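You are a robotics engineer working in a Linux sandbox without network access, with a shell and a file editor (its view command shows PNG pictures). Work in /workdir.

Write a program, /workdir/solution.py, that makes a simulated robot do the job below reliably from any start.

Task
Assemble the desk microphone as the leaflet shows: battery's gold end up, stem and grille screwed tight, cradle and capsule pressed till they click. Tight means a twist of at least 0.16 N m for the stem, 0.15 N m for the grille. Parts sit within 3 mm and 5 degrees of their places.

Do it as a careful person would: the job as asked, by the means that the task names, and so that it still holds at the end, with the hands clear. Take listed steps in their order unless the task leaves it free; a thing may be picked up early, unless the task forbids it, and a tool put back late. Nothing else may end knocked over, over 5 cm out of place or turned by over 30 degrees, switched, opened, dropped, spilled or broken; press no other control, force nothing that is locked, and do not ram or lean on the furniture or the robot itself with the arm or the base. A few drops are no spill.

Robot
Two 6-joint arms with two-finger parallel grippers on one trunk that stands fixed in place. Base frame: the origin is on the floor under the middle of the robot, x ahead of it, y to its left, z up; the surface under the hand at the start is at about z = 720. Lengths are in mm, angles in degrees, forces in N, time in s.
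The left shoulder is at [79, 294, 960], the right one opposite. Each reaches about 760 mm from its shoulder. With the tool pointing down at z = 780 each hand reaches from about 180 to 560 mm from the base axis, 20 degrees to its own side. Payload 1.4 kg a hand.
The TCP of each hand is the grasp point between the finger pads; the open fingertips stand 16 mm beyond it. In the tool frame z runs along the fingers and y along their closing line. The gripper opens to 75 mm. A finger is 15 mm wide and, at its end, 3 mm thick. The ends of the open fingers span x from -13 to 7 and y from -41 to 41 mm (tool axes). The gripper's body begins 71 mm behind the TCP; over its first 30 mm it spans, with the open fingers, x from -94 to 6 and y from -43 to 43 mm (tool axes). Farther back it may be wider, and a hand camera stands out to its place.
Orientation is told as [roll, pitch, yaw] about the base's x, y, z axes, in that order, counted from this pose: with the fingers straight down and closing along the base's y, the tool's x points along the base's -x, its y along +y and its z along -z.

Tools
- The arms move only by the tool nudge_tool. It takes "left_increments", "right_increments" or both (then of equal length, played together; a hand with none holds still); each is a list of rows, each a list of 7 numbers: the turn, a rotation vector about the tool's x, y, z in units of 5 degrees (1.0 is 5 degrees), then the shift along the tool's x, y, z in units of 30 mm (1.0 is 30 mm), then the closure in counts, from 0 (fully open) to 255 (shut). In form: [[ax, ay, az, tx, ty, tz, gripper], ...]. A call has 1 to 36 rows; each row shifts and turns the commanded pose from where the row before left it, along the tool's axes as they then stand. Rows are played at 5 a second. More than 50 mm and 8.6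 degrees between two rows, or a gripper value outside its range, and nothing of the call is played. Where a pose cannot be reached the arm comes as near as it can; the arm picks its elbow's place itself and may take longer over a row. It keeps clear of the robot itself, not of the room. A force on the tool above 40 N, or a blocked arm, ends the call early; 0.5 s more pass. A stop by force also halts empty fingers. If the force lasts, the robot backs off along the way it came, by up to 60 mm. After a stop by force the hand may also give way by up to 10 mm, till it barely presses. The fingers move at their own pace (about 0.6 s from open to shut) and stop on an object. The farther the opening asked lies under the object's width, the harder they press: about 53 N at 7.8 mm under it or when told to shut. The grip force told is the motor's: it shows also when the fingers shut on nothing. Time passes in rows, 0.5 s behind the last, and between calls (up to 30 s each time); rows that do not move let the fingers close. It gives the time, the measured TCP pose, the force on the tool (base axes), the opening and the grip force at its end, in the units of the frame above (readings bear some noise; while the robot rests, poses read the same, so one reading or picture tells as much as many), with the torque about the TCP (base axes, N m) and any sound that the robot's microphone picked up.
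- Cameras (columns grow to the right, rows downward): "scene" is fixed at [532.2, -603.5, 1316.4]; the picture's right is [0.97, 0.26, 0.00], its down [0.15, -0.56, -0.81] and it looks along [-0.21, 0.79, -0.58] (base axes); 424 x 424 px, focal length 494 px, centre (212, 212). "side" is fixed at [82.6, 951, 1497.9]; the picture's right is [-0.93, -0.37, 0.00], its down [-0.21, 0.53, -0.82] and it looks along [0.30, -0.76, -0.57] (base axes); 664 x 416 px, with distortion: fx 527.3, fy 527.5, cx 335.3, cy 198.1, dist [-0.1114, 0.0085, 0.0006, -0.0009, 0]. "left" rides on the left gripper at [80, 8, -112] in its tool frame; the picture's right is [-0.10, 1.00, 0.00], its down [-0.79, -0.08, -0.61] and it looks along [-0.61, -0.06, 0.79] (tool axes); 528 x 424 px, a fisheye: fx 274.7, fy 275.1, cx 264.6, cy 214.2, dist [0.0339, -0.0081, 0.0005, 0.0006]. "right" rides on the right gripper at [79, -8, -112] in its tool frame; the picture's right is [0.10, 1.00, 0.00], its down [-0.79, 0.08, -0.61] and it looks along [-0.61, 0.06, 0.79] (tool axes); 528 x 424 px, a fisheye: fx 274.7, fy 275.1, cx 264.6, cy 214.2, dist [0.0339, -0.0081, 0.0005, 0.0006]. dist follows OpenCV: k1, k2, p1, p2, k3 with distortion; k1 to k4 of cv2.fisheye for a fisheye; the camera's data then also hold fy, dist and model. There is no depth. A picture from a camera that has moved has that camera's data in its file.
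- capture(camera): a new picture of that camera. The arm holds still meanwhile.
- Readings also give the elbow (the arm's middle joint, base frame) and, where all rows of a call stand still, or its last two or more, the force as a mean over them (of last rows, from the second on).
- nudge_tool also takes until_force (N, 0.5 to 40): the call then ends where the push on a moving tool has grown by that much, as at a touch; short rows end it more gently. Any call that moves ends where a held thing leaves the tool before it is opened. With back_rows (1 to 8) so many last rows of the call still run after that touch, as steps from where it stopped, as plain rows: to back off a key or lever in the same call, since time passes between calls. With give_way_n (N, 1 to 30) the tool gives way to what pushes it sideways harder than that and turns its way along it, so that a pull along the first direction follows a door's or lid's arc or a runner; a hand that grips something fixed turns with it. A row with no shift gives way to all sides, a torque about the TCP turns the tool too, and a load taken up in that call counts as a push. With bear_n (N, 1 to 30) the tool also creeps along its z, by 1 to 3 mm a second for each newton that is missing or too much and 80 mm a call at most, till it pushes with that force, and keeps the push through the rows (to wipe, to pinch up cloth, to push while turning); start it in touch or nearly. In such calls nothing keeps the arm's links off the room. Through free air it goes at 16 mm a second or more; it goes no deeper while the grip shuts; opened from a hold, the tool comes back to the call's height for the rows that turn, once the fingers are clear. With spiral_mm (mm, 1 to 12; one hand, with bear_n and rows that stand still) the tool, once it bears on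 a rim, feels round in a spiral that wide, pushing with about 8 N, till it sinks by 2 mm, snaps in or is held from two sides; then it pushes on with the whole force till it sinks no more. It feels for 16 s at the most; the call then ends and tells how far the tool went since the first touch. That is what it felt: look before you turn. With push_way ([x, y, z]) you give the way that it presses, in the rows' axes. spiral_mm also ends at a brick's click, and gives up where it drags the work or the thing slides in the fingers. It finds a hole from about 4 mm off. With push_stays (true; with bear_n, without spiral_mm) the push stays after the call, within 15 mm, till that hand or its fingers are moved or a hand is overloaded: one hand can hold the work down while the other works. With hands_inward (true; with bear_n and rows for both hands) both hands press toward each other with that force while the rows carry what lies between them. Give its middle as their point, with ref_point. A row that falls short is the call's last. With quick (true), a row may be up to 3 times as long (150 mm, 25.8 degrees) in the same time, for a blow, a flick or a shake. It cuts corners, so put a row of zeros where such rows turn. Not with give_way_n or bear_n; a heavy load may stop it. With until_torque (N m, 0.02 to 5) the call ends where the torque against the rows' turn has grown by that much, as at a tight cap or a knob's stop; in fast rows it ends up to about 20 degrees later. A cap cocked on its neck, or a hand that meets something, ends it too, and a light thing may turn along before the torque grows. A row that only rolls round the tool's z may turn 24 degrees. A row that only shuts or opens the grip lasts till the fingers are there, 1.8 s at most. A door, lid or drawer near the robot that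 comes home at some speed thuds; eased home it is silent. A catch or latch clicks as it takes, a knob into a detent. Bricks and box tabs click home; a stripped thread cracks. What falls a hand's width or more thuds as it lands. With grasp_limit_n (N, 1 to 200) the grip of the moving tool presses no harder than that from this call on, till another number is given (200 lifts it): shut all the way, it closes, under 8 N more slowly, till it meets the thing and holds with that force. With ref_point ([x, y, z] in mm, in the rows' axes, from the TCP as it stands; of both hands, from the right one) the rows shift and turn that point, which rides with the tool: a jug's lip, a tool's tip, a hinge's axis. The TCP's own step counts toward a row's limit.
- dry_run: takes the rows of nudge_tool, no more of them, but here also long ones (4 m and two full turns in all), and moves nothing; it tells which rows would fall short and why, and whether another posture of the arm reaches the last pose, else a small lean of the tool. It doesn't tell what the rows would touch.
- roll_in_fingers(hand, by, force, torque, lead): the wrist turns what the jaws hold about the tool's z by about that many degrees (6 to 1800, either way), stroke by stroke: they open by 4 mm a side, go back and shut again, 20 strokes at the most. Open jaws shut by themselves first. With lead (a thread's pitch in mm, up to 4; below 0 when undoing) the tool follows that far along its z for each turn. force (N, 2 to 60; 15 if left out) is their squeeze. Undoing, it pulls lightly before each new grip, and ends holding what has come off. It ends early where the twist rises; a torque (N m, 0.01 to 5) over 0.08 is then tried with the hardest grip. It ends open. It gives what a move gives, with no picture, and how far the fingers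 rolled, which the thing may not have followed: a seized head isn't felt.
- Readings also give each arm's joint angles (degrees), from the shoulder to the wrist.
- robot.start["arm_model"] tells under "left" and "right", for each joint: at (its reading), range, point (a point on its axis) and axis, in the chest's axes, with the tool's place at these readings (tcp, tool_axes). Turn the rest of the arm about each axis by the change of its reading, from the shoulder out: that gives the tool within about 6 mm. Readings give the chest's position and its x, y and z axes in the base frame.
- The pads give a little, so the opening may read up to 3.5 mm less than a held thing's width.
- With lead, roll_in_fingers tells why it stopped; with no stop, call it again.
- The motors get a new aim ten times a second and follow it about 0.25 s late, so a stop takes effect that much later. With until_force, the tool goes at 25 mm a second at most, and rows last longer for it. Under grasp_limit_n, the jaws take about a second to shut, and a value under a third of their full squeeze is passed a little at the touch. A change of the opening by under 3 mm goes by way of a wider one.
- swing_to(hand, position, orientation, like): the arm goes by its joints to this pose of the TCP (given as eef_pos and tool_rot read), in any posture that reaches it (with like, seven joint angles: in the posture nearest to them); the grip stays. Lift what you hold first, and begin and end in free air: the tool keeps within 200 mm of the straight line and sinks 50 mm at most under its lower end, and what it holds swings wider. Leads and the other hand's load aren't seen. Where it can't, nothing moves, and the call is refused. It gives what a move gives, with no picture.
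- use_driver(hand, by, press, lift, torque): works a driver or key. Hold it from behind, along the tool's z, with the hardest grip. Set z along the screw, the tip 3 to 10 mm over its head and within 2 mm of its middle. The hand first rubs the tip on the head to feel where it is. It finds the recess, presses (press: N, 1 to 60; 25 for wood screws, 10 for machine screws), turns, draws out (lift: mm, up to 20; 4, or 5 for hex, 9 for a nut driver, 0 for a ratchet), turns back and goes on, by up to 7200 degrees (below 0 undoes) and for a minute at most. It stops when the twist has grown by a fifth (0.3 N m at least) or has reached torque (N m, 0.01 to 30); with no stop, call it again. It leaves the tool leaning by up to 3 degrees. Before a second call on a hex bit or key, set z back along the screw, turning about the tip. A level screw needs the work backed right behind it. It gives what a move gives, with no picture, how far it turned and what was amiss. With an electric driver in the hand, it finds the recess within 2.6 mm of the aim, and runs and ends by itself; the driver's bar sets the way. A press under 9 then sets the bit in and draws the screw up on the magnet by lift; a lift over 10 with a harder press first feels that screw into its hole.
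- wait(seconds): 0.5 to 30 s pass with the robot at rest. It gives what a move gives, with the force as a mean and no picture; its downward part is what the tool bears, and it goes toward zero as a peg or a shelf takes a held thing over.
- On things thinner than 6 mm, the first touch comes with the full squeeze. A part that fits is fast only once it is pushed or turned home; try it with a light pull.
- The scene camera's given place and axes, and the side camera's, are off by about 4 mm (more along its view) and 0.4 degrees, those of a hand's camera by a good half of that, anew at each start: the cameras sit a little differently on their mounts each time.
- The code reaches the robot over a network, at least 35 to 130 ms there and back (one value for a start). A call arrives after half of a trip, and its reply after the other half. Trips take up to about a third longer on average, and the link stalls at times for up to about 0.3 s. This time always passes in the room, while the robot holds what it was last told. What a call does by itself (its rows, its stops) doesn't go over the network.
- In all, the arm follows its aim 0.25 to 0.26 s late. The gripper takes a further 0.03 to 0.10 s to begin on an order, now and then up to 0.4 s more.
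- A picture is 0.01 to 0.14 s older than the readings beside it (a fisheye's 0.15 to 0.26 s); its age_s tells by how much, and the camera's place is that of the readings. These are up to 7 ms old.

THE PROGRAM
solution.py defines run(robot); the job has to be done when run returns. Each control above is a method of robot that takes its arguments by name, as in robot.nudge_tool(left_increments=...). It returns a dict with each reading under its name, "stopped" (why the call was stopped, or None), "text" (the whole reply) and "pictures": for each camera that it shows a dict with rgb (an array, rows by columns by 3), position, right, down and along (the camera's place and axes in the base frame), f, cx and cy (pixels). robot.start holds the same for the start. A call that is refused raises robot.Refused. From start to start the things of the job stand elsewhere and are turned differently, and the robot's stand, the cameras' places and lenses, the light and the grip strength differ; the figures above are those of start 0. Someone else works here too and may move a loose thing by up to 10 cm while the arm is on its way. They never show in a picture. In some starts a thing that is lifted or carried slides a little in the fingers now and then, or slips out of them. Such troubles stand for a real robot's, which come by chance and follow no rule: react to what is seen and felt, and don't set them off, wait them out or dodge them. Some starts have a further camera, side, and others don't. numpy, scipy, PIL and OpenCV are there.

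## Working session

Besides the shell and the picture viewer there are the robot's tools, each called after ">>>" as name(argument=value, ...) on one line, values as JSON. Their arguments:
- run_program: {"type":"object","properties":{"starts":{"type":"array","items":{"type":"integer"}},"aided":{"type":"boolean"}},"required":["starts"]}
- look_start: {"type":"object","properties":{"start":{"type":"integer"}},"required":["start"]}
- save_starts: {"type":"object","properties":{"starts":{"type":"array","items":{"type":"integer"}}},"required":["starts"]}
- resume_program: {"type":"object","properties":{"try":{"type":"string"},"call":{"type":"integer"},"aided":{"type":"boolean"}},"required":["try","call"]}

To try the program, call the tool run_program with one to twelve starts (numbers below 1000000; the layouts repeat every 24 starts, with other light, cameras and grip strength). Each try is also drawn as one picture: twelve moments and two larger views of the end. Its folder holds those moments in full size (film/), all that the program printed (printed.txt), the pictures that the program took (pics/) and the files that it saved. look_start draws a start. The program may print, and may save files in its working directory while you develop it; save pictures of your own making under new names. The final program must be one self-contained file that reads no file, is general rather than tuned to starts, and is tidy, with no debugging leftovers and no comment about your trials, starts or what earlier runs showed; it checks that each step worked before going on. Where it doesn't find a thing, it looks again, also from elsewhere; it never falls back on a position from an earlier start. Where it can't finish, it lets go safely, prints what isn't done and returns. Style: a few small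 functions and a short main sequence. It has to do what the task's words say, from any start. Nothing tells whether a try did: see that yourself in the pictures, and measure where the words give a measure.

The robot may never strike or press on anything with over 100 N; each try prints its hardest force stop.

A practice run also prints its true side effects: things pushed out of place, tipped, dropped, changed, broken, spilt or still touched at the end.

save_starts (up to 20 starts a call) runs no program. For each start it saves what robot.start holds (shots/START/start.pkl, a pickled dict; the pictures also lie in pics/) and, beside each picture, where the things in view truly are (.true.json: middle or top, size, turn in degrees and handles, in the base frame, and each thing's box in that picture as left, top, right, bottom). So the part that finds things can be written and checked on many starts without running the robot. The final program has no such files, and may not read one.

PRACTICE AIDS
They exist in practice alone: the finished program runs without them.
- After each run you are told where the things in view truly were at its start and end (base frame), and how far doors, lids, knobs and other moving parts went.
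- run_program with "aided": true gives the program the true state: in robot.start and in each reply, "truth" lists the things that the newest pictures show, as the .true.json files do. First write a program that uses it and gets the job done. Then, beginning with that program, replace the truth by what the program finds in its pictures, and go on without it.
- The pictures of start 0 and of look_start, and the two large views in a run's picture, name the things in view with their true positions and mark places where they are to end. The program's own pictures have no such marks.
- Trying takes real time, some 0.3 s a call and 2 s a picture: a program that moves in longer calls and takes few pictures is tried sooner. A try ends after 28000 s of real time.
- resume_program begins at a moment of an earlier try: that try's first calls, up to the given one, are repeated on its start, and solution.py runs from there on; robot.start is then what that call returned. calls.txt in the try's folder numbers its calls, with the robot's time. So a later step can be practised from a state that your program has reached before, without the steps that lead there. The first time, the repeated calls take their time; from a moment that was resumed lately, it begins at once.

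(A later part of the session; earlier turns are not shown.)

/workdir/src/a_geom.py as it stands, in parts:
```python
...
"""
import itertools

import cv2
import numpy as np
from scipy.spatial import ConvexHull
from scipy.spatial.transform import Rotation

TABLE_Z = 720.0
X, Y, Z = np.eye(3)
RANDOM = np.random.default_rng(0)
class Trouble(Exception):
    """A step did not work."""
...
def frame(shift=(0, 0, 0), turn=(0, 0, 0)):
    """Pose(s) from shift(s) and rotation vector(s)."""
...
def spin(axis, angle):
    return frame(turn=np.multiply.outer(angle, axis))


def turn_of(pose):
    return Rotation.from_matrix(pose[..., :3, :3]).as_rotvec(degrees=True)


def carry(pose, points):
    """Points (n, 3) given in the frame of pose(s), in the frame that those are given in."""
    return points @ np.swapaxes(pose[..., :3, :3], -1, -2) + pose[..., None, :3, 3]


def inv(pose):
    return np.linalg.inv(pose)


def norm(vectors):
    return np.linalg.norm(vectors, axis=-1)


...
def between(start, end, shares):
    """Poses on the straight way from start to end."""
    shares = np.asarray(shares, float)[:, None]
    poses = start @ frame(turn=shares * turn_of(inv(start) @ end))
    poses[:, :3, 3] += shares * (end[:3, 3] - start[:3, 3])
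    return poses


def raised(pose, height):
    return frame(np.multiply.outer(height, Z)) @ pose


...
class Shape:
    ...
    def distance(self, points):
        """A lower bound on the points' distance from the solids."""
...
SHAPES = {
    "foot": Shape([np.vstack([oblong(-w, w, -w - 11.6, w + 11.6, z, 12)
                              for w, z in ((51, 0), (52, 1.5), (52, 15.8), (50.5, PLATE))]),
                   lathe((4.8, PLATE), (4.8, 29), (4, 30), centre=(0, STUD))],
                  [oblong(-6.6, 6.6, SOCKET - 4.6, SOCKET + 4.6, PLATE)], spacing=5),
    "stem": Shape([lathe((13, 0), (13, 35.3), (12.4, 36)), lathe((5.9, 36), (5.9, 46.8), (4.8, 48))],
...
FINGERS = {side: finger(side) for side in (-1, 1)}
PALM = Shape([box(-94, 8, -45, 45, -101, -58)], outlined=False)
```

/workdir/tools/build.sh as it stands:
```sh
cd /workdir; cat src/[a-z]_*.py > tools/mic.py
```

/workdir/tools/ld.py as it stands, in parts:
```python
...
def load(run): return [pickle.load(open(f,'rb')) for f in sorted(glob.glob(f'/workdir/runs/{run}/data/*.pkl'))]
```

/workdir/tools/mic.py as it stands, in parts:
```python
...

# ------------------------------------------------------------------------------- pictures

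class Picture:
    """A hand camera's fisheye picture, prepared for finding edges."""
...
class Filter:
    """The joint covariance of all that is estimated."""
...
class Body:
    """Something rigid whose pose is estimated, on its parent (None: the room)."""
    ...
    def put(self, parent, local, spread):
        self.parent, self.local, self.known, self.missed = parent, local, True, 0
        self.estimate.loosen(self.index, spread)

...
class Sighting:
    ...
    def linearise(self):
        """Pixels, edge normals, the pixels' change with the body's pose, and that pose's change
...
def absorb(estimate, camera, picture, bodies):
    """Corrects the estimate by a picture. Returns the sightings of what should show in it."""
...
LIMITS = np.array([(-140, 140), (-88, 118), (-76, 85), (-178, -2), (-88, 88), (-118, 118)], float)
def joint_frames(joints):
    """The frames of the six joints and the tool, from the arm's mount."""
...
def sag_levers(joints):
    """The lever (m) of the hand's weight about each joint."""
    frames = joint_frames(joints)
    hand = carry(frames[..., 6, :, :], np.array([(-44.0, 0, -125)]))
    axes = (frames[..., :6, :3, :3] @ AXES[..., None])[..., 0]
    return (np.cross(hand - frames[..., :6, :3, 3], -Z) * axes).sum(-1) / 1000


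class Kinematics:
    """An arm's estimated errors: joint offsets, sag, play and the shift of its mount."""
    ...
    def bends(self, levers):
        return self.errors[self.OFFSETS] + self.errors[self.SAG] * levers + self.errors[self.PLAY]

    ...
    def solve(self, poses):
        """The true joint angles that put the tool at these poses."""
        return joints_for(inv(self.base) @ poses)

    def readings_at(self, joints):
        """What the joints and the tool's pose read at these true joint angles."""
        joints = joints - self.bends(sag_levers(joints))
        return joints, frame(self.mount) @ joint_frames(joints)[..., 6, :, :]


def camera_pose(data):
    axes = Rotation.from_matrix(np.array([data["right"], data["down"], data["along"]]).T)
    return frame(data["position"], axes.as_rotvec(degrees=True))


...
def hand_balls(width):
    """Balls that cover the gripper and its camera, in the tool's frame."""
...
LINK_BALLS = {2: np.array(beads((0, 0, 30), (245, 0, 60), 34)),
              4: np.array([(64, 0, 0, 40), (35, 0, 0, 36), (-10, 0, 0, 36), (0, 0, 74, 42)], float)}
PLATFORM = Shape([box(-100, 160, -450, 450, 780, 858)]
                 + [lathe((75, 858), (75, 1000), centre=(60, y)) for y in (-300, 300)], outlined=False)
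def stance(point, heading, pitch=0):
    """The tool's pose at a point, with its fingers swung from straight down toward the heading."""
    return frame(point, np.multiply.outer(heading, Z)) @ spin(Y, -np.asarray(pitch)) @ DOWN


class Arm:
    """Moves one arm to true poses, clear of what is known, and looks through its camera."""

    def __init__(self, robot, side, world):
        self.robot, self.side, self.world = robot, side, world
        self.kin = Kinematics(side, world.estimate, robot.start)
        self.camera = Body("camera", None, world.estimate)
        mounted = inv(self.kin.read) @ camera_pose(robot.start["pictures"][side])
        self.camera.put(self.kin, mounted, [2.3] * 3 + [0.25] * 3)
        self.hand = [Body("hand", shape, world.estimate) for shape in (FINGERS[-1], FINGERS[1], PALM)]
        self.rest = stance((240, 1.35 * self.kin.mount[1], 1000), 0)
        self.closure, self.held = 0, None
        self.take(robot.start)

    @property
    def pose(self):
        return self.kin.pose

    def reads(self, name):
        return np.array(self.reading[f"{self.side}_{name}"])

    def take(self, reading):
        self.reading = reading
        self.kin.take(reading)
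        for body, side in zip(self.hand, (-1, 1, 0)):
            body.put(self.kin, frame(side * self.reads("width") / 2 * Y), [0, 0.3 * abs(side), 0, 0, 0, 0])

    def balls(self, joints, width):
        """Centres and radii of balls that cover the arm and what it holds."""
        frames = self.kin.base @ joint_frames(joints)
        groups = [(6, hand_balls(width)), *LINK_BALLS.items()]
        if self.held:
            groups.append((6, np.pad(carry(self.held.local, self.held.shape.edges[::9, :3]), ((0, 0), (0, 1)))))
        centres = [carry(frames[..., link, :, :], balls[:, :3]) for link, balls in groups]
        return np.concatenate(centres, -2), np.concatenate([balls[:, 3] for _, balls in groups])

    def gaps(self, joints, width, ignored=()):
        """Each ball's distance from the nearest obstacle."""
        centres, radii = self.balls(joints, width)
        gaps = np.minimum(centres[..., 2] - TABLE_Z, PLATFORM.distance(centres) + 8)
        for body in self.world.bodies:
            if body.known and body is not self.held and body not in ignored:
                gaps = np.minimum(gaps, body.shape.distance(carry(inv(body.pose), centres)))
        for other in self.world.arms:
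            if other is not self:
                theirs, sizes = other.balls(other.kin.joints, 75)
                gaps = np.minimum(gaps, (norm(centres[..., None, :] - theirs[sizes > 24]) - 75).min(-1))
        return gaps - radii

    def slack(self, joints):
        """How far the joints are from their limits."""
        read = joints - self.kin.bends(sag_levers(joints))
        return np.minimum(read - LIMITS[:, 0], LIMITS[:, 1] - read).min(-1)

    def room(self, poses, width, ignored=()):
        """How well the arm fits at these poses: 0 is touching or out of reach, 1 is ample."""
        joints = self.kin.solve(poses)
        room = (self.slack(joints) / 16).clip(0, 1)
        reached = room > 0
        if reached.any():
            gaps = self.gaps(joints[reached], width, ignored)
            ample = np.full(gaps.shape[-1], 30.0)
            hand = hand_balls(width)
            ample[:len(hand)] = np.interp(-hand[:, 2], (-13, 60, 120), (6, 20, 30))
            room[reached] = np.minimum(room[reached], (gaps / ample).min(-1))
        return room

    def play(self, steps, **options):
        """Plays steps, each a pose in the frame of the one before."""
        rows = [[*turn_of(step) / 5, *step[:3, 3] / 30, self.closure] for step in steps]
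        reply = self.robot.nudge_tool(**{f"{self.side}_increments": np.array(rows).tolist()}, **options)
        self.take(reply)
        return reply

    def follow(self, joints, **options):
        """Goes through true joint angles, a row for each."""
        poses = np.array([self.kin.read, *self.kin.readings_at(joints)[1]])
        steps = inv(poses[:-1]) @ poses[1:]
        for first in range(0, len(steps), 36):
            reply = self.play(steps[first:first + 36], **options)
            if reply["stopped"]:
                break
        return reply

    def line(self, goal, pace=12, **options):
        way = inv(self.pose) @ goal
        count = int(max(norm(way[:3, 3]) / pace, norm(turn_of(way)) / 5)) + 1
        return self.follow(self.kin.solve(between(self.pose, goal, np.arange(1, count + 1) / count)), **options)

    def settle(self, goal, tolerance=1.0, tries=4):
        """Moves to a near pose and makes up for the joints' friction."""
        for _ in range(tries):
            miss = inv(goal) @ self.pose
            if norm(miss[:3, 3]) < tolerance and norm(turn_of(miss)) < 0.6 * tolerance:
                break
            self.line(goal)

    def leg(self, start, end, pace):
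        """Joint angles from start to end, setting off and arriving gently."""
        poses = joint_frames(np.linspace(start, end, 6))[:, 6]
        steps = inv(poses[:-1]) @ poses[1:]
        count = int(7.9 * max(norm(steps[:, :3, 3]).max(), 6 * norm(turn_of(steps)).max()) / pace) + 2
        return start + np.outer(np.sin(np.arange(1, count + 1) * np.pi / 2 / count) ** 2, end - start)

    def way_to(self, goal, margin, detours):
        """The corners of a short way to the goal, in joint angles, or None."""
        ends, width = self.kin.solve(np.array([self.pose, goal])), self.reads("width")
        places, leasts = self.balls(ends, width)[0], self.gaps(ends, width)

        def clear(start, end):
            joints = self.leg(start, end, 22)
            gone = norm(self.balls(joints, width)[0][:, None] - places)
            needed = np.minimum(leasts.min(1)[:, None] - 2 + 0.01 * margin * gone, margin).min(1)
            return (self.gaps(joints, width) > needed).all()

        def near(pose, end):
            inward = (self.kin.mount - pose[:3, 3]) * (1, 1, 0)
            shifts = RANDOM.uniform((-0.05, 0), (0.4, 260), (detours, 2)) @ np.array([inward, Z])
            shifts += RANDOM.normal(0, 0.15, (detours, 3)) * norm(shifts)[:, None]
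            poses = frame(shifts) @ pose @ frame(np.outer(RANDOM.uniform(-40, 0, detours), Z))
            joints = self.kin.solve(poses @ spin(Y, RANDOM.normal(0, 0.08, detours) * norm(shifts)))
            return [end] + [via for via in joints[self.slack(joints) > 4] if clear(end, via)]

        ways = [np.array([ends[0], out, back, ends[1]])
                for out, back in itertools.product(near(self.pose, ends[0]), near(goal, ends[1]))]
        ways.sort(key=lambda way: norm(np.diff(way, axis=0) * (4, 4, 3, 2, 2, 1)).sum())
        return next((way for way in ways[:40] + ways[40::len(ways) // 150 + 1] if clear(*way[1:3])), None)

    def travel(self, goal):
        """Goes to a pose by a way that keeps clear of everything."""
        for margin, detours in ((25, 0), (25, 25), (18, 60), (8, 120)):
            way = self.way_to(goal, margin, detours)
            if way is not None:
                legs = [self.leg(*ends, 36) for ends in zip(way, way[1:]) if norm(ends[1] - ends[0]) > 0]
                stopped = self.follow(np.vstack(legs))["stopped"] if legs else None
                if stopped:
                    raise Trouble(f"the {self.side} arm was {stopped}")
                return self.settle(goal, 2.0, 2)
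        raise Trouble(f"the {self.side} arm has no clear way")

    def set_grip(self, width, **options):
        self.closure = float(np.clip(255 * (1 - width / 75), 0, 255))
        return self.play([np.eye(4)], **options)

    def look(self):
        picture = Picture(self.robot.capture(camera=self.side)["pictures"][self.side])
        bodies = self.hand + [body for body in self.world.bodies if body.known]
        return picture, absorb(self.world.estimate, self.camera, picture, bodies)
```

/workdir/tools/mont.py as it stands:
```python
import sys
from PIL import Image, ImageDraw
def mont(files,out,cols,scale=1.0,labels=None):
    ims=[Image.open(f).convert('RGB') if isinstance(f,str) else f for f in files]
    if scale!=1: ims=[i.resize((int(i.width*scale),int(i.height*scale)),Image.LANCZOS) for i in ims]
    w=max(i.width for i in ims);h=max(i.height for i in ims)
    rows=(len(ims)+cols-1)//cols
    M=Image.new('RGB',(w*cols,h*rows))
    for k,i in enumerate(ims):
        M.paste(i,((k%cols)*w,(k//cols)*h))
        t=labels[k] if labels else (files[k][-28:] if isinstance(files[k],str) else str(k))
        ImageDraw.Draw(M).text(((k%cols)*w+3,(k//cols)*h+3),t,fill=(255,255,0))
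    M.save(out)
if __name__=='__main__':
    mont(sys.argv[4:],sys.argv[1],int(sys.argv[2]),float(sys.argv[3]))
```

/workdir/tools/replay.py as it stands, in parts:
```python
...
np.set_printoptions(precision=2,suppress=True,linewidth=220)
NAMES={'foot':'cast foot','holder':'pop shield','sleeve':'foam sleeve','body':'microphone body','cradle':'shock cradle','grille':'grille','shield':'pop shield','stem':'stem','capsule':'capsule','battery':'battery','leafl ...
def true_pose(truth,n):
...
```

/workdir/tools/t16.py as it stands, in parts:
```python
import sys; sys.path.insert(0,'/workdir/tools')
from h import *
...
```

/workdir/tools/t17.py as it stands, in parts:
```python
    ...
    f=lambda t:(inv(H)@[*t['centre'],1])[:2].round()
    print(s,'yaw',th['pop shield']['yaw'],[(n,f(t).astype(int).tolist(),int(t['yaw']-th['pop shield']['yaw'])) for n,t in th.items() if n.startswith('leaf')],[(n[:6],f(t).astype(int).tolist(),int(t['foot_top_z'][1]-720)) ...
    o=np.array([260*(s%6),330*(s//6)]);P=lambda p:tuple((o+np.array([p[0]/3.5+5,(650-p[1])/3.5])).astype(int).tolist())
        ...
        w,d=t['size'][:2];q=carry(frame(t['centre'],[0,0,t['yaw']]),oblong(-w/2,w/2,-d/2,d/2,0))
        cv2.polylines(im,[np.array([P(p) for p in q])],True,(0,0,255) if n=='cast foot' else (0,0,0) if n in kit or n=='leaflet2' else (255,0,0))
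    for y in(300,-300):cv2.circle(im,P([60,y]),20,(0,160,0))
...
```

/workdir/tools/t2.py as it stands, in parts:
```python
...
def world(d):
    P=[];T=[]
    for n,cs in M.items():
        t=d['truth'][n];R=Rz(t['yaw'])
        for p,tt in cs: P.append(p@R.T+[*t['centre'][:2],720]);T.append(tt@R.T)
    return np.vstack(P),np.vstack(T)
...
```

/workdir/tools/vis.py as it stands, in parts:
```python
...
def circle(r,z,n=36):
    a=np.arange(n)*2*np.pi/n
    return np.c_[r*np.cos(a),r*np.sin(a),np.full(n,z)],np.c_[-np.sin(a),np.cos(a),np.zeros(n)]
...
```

```bash
cd /workdir; cp -r src src_old; cp tools/mic.py tools/mic_old.py
python3 - <<'E'
import re
s=open('src/a_geom.py').read()
s=s.replace("import itertools\n\nimport cv2\nimport numpy as np\nfrom scipy.spatial import ConvexHull\n","import itertools\nfrom collections import namedtuple\n\nimport cv2\nimport numpy as np\nfrom scipy.ndimage import distance_transform_edt\nfrom scipy.spatial import ConvexHull\nfrom scipy.spatial.distance import cdist\n")
open('src/a_geom.py','w').write(s)
s=open('src/d_move.py').read()
head=s[:s.index("class Arm:")]
arm='''class Arm:
    """Moves one arm to true poses, clear of what is known."""

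    def __init__(self, side, world):
        self.side, self.world, start = side, world, world.robot.start
        self.kin = Kinematics(side, world.estimate, start)
        self.camera = Body("camera", None, world.estimate)
        self.camera.put(self.kin, inv(self.kin.read) @ camera_pose(start["pictures"][side]), [2.3] * 3 + [0.25] * 3)
        self.hand = [Body("hand", shape, world.estimate) for shape in (FINGERS[-1], FINGERS[1], PALM)]
        self.rest = stance((230, 1.35 * self.kin.mount[1], 985), 0)
        self.closure, self.held = 0, None

    @property
    def pose(self):
        return self.kin.pose

    @property
    def other(self):
        return next(arm for arm in self.world.arms if arm is not self)

    def take(self, reading):
        self.kin.take(reading)
        self.width, self.push = reading[f"{self.side}_width"], reading[f"{self.side}_force"][2]
        for body, side in zip(self.hand, (-1, 1, 0)):
            body.put(self.kin, frame(side * self.width / 2 * Y), [0, 0.3 * abs(side), 0, 0, 0, 0])

    def balls(self, poses, width, load=None):
        """Centres and radii of balls that cover the arm and its load at these poses."""
        frames = self.kin.base @ joint_frames(self.kin.solve(poses))
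        groups = [(6, hand_balls(width)), *LINK_BALLS.items()]
        if load:
            groups.append((6, np.pad(carry(load.local, load.shape.edges[::9, :3]), ((0, 0), (0, 1)))))
        centres = [carry(frames[..., link, :, :], balls[:, :3]) for link, balls in groups]
        return np.concatenate(centres, -2), np.concatenate([balls[:, 3] for _, balls in groups])

    def gaps(self, poses, width, ignored=(), beside=None):
        """Each ball's distance from the nearest obstacle; the other arm may be imagined elsewhere."""
        centres, radii = self.balls(poses, width, None if self.held in ignored else self.held)
        gaps = self.world.clearance(centres, [self.held, *ignored])
        theirs, sizes = self.other.balls(*beside or (self.other.pose, self.other.width))
        near = ((centres > theirs.min(0) - 110) & (centres < theirs.max(0) + 110)).all(-1)
        gaps[near] = np.minimum(gaps[near], (cdist(centres[near], theirs) - sizes).min(1))
        return gaps - radii

    def room(self, poses, width, ignored=(), beside=None):
        """How well the arm fits at these poses: 0 is touching or out of reach, 1 is ample."""
        room = (self.kin.slack(poses) / 16).clip(0, 1)
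        reached = room > 0
        if reached.any():
            gaps = self.gaps(poses[reached], width, ignored, beside)
            ample, hand = np.full(gaps.shape[-1], 30.0), hand_balls(width)
            ample[:len(hand)] = np.interp(-hand[:, 2], (-13, 60, 120), (6, 20, 30))
            room[reached] = np.minimum(room[reached], (gaps / ample).min(-1))
        return room

    def play(self, steps, **options):
        """Plays steps, each a pose in the frame of the one before. Returns why it stopped, if so."""
        rows = [[*turn_of(step) / 5, *step[:3, 3] / 30, self.closure] for step in steps]
        reply = self.world.robot.nudge_tool(**{f"{self.side}_increments": np.array(rows).tolist()}, **options)
        self.world.take(reply)
        return reply["stopped"]

    def follow(self, poses, **options):
        """Goes through true poses, a row for each. Returns whether a stop on torque ended that."""
        if self.kin.slack(poses).min() < -2:
            raise Trouble(f"the {self.side} arm can't reach that far")
        readings = np.array([self.kin.read, *self.kin.readings_at(poses)])
        steps = inv(readings[:-1]) @ readings[1:]
        for first in range(0, len(steps), 36):
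            stopped = self.play(steps[first:first + 36], **options)
            if stopped and "torque grew" not in stopped:
                raise Trouble(stopped)
            if stopped:
                return True
        return False

    def line(self, goal):
        way = inv(self.pose) @ goal
        count = int(max(norm(way[:3, 3]) / 12, norm(turn_of(way)) / 5)) + 1
        self.follow(between(self.pose, goal, np.arange(1, count + 1) / count))

    def creep(self, goal, way, pace=12, push=6):
        """Nears the goal along a way, mending its course step by step, till it is there or is
        pushed up with so many newtons."""
        pushes = [self.push]
        for _ in range(40):
            left = (goal - self.pose)[:3, 3] @ way
            if left < 0.8 or self.push - np.percentile(pushes, 30).clip(-4, 2) > push:
                break
            self.line(frame(min(np.clip(0.45 * left, 3, pace) - left, 0) * way) @ goal)
            pushes.append(self.push)

    def ease(self):
        """Lifts the hand till it no longer pushes."""
        for _ in range(8):
            if self.push > 3:
                self.line(raised(self.pose, 0.25 * min(self.push, 12)))

    def leg(self, start, end, pace):
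        """Poses on the joints' straight way from start to end, setting off and arriving gently."""
        start, end = self.kin.solve(start), self.kin.solve(end)
        poses = joint_frames(np.linspace(start, end, 6))[:, 6]
        steps = inv(poses[:-1]) @ poses[1:]
        count = int(7.9 * max(norm(steps[:, :3, 3]).max(), 6 * norm(turn_of(steps)).max()) / pace) + 2
        shares = np.sin(np.arange(1, count + 1) * np.pi / 2 / count) ** 2
        return self.kin.base @ joint_frames(start + np.outer(shares, end - start))[:, 6]

    def way_to(self, goal, margin, detours):
        """The corners of a short way to the goal that keeps a margin from everything, or None."""
        ends = np.array([self.pose, goal])
        places, leasts = self.balls(ends, self.width, self.held)[0], self.gaps(ends, self.width)

        def clear(start, end):
            poses = self.leg(start, end, 22)
            gone = norm(self.balls(poses, self.width, self.held)[0][:, None] - places)
            needed = np.minimum(leasts.min(1)[:, None] - 2 + 0.01 * margin * gone, margin).min(1)
            return (self.gaps(poses, self.width) > needed).all()

        def near(end):
            inward = (self.kin.mount - end[:3, 3]) * (1, 1, 0)
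            shifts = RANDOM.uniform((-0.05, 0), (0.4, 260), (detours, 2)) @ np.array([inward, Z])
            shifts += RANDOM.normal(0, 0.15, (detours, 3)) * norm(shifts)[:, None]
            poses = frame(shifts) @ end @ frame(np.outer(RANDOM.uniform(-40, 0, detours), Z))
            poses = poses @ spin(Y, RANDOM.normal(0, 0.08, detours) * norm(shifts))
            return [end] + [via for via in poses[self.kin.slack(poses) > 4] if clear(end, via)]

        ways = np.array([(ends[0], *vias, goal) for vias in itertools.product(near(ends[0]), near(goal))])
        lengths = norm(np.diff(self.kin.solve(ways), axis=1) * (4, 4, 3, 2, 2, 1)).sum(1)
        ways = list(ways[lengths.argsort()])
        return next((way for way in ways[:40] + ways[40::len(ways) // 150 + 1] if clear(*way[1:3])), None)

    def travel(self, goal):
        """Goes to a pose by a way that keeps clear of everything."""
        if abs(goal - self.pose)[:3, 3].max() < 10 and norm(turn_of(inv(goal) @ self.pose)) < 4:
            return
        for margin, detours in ((25, 1), (25, 25), (18, 60), (8, 120)):
            way = self.way_to(goal, margin, detours)
            if way is not None:
                self.follow(np.vstack([self.leg(a, b, 36) for a, b in zip(way, way[1:]) if (a != b).any()]))
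                return
        raise Trouble(f"the {self.side} arm has no clear way")

    def set_grip(self, width, **options):
        self.closure = float(np.clip(255 * (1 - width / 75), 0, 255))
        self.play([np.eye(4)], **options)
'''
open('src/d_move.py','w').write(head+arm)
s=open('src/c_arm.py').read()
s=s[:s.index("    def readings_at")]+'''    def joints_read(self, poses):
        joints = self.solve(poses)
        return joints - self.bends(sag_levers(joints))

    def readings_at(self, poses):
        """What the tool's pose reads at these true poses."""
        return frame(self.mount) @ joint_frames(self.joints_read(poses))[..., 6, :, :]

    def slack(self, poses):
        """How far the joints are from their limits at these poses."""
        joints = self.joints_read(poses)
        return np.minimum(joints - LIMITS[:, 0], LIMITS[:, 1] - joints).min(-1)


'''+s[s.index("def camera_pose"):]
open('src/c_arm.py','w').write(s)
E
cat > src/f_world.py <<'E'


# ---------------------------------------------------------------------------------- world

CELL = 8
CELLS = np.moveaxis(np.mgrid[100:800:CELL, -480:520:CELL, TABLE_Z:TABLE_Z + 1], 0, -1)[:, :, 0]


class World:
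    """All that is known: the arms, the things, and where the table is bare."""

    def __init__(self, robot):
        self.robot, self.estimate, self.clicks = robot, Filter(), 0
        self.things = {name: Body(name, shape, self.estimate) for name, shape in SHAPES.items()}
        self.things["next leaflet"] = Body("leaflet", SHAPES["leaflet"], self.estimate)
        self.arms = [Arm(side, self) for side in ("left", "right")]
        self.bare, self.spacing = np.zeros(CELLS.shape[:2]), np.full(CELLS.shape[:2], 100.0)
        self.take(robot.start)

    @property
    def known(self):
        return [body for body in self.things.values() if body.known]

    def take(self, reply):
        self.clicks += any(line.startswith("heard") and "snap" in line for line in reply["text"].splitlines())
        for arm in self.arms:
            arm.take(reply)

    def clearance(self, points, ignored=()):
        """The points' distance from the table, the robot's platform and the things."""
        cells = np.rint((points[..., :2] - CELLS[0, 0, :2]) / CELL).clip(0, np.array(self.bare.shape) - 1).astype(int)
        height = points[..., 2] - TABLE_Z
        gaps = np.minimum(height, np.hypot(self.spacing[cells[..., 0], cells[..., 1]], (height - 40).clip(0)))
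        gaps = np.minimum(gaps, PLATFORM.distance(points) + 8)
        for body in self.known:
            if body not in ignored:
                gaps = np.minimum(gaps, body.shape.distance(carry(inv(body.pose), points)))
        return gaps

    def look(self, arm, data=None):
        picture = Picture(data or self.robot.capture(camera=arm.side)["pictures"][arm.side])
        return picture, absorb(self.estimate, arm.camera, picture, arm.hand + self.known)

    def outlook(self, point, arms):
        """An arm and a pose from which its camera has a good view of a place on the table."""
        headings, pitches = np.mgrid[-90:91:15, -10:41:10].reshape(2, -1)
        poses = stance((*point[:2], TABLE_Z), headings, pitches) @ frame(np.outer(-225 / np.cos(np.radians(pitches)), Z))
        merits = np.array([arm.room(poses, arm.width).clip(0, 0.6) for arm in arms])
        merits += (merits > 0.2) * (1 - abs(pitches) / 150 + RANDOM.uniform(0, 0.15, merits.shape))
        which, pose = np.unravel_index(merits.argmax(), merits.shape)
        return (arms[which], poses[pose]) if merits.max() > 0.2 else (None, None)
E
sh tools/build.sh
cat > tools/h.py <<'E'
# dev harness
import sys,os,pickle,time; sys.path.insert(0,'/workdir/tools')
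from mic import *
import mic
from PIL import Image
np.set_printoptions(precision=1,suppress=True,linewidth=220)
NAMES={'foot':'cast foot','holder':'pop shield','sleeve':'foam sleeve','body':'microphone body','cradle':'shock cradle','grille':'grille','shield':'pop shield','stem':'stem','capsule':'capsule','battery':'battery','leaflet':'leaflet','next leaflet':'leaflet2'}
def true_pose(truth,n):
    t=truth[NAMES[n]];return frame([*t['centre'][:2],724 if n=='shield' else 720],[0,0,t['yaw']])
def note(T,things):
    for t in things:
        n=t['name']
        if n=='leaflet' and t['centre'][1]>330: n='leaflet2'
        T[n]=t
    return T
def show(pic,S,s=2):
    im=cv2.resize(pic.data['rgb'],None,fx=s,fy=s,interpolation=cv2.INTER_CUBIC)
    for b,g in S.items():
        for u in g.linearise()[0]: cv2.circle(im,(int((u[0]+.5)*s*16-8),int((u[1]+.5)*s*16-8)),12,(255,0,255) if g.seen else (255,255,0),-1,cv2.LINE_AA,4)
    return Image.fromarray(im)
def extra(r):
    return [l for l in r['text'].split('\n') if not l.startswith(('left_','right_','chest','left joints','right joints','truth','t:'))]
class Rec:
    def __init__(s,robot): s._r=robot; s.start=robot.start; s.Refused=robot.Refused; s.n=0; s.truth=note({},robot.start.get('truth',[]))
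    def __getattr__(s,k):
        if k.startswith('_'): raise AttributeError(k)
        def f(**a):
            r=getattr(s._r,k)(**a); s.n+=1; note(s.truth,r.get('truth',[]));s.last=r
            if k=='capture':
                if 'heard' in r['text']: print('  [%d] in capture'%s.n,r['text'][:200])
            elif extra(r): print('  [%d]'%s.n,' / '.join(extra(r))[:200])
            return r
        return f
def init(w,T):
    for n,b in w.things.items():
        if not b.known and NAMES[n] in T: b.put(None,true_pose(T,n),[1,1,0,0,0,1*(b.name in('foot','holder','shield','leaflet'))])
class Fake:
    def __init__(s,st): s.start=st; s.Refused=Exception
E
cat > solution.py <<'E'
import sys; sys.path.insert(0,'/workdir/tools')
from h import *
def run(robot):
    w=World(Rec(robot)); L,R=w.arms; D=[];rd={'r':robot.start}
    init(w,w.robot.truth)
    if not w.things['leaflet'].known: w.things['leaflet'].put(None,w.things['holder'].pose@frame([131,160,0]),[30,15,0,0,0,3])
    for a in w.arms: w.look(a,robot.start['pictures'][a.side])
    for p in((300,-130),(300,160),(500,200),(520,-120)):
        try:
            a=L if p[1]>0 else R
            a.other.travel(a.other.rest);a,pose=w.outlook(p,[a])
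            if a is None: print('no outlook',p);continue
            a.travel(pose);r=w.robot.last;c=w.robot.capture(camera=a.side);w.look(a,c['pictures'][a.side]);init(w,w.robot.truth)
            D.append(dict(side=a.side,r={k:v for k,v in r.items() if k not in('pictures','truth')},pic=c['pictures'][a.side],truth=c['truth']))
        except Trouble as e: print(e)
    st=dict(robot.start);st['pictures']={k:v for k,v in st['pictures'].items() if k in('left','right')}
    pickle.dump((st,D),open('survey.pkl','wb'))
E
```

```text
(no output)
```

>>> run_program(starts=[25], aided=true)

```text
start 25: the program ran to its end; ended at 29 s after 11 calls; force stops 0; side effects: none; picture: runs/025_start25/film.png
truly, at the start (base frame, mm): cast foot middle [543.0, 82.0, 735.0], turned -40.0 degrees; microphone body middle [414.0, 32.0, 755.0], turned -85.0 degrees; battery middle [456.0, -56.0, 745.0], turned -84.0 degrees; foam sleeve middle [730.0, -31.0, 736.0], turned -95.0 degrees; pop shield middle [431.0, 206.0, 812.0], turned -45.0 degrees; stem middle [406.0, 113.0, 744.0], turned 105.0 degrees; shock cradle middle [312.0, 143.0, 740.0], turned 151.0 degrees; capsule middle [562.0, -21.0, 736.0], turned 38.0 degrees; grille middle [631.0, -70.0, 743.0], turned 46.0 degrees; link plug middle [315.0, 336.0, 740.0], turned -45.0 degrees; camera bracket middle [193.0, 302.0, 725.0], turned -49.0 degrees; lock pin middle [271.0, 385.0, 727.0], turned -45.0 degrees; lock pin middle [233.0, 424.0, 727.0], turned -45.0 degrees; leaflet middle [642.0, 232.0, 867.0], turned -45.0 degrees
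truly, at the end (base frame, mm): cast foot middle [543.0, 82.0, 735.0], turned -40.0 degrees; microphone body middle [414.0, 32.0, 755.0], turned -85.0 degrees; battery middle [456.0, -56.0, 745.0], turned -84.0 degrees; foam sleeve middle [730.0, -31.0, 736.0], turned -95.0 degrees; pop shield middle [431.0, 206.0, 812.0], turned -45.0 degrees; stem middle [406.0, 113.0, 744.0], turned 105.0 degrees; shock cradle middle [312.0, 143.0, 740.0], turned 151.0 degrees; capsule middle [562.0, -21.0, 736.0], turned 38.0 degrees; grille middle [631.0, -70.0, 743.0], turned 46.0 degrees; lock pin middle [233.0, 424.0, 727.0], turned -45.0 degrees; lock pin middle [271.0, 385.0, 727.0], turned -45.0 degrees; leaflet middle [253.0, 621.0, 867.0], turned -45.0 degrees; link plug middle [315.0, 336.0, 740.0], turned -45.0 degrees; camera bracket middle [193.0, 302.0, 725.0], turned -49.0 degrees; gripper body middle [-33.0, 603.0, 753.0], turned -47.0 degrees; leaflet middle [642.0, 232.0, 867.0], turned -45.0 degrees
```

```bash
cd /workdir; d=$(ls -d runs/* | tail -1); python3 tools/mont.py view/a.png 3 1 $d/pics/000_left.png $d/pics/000_right.png $(ls $d/pics/*.png | grep -v 000_)
```

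```text
(no output)
```

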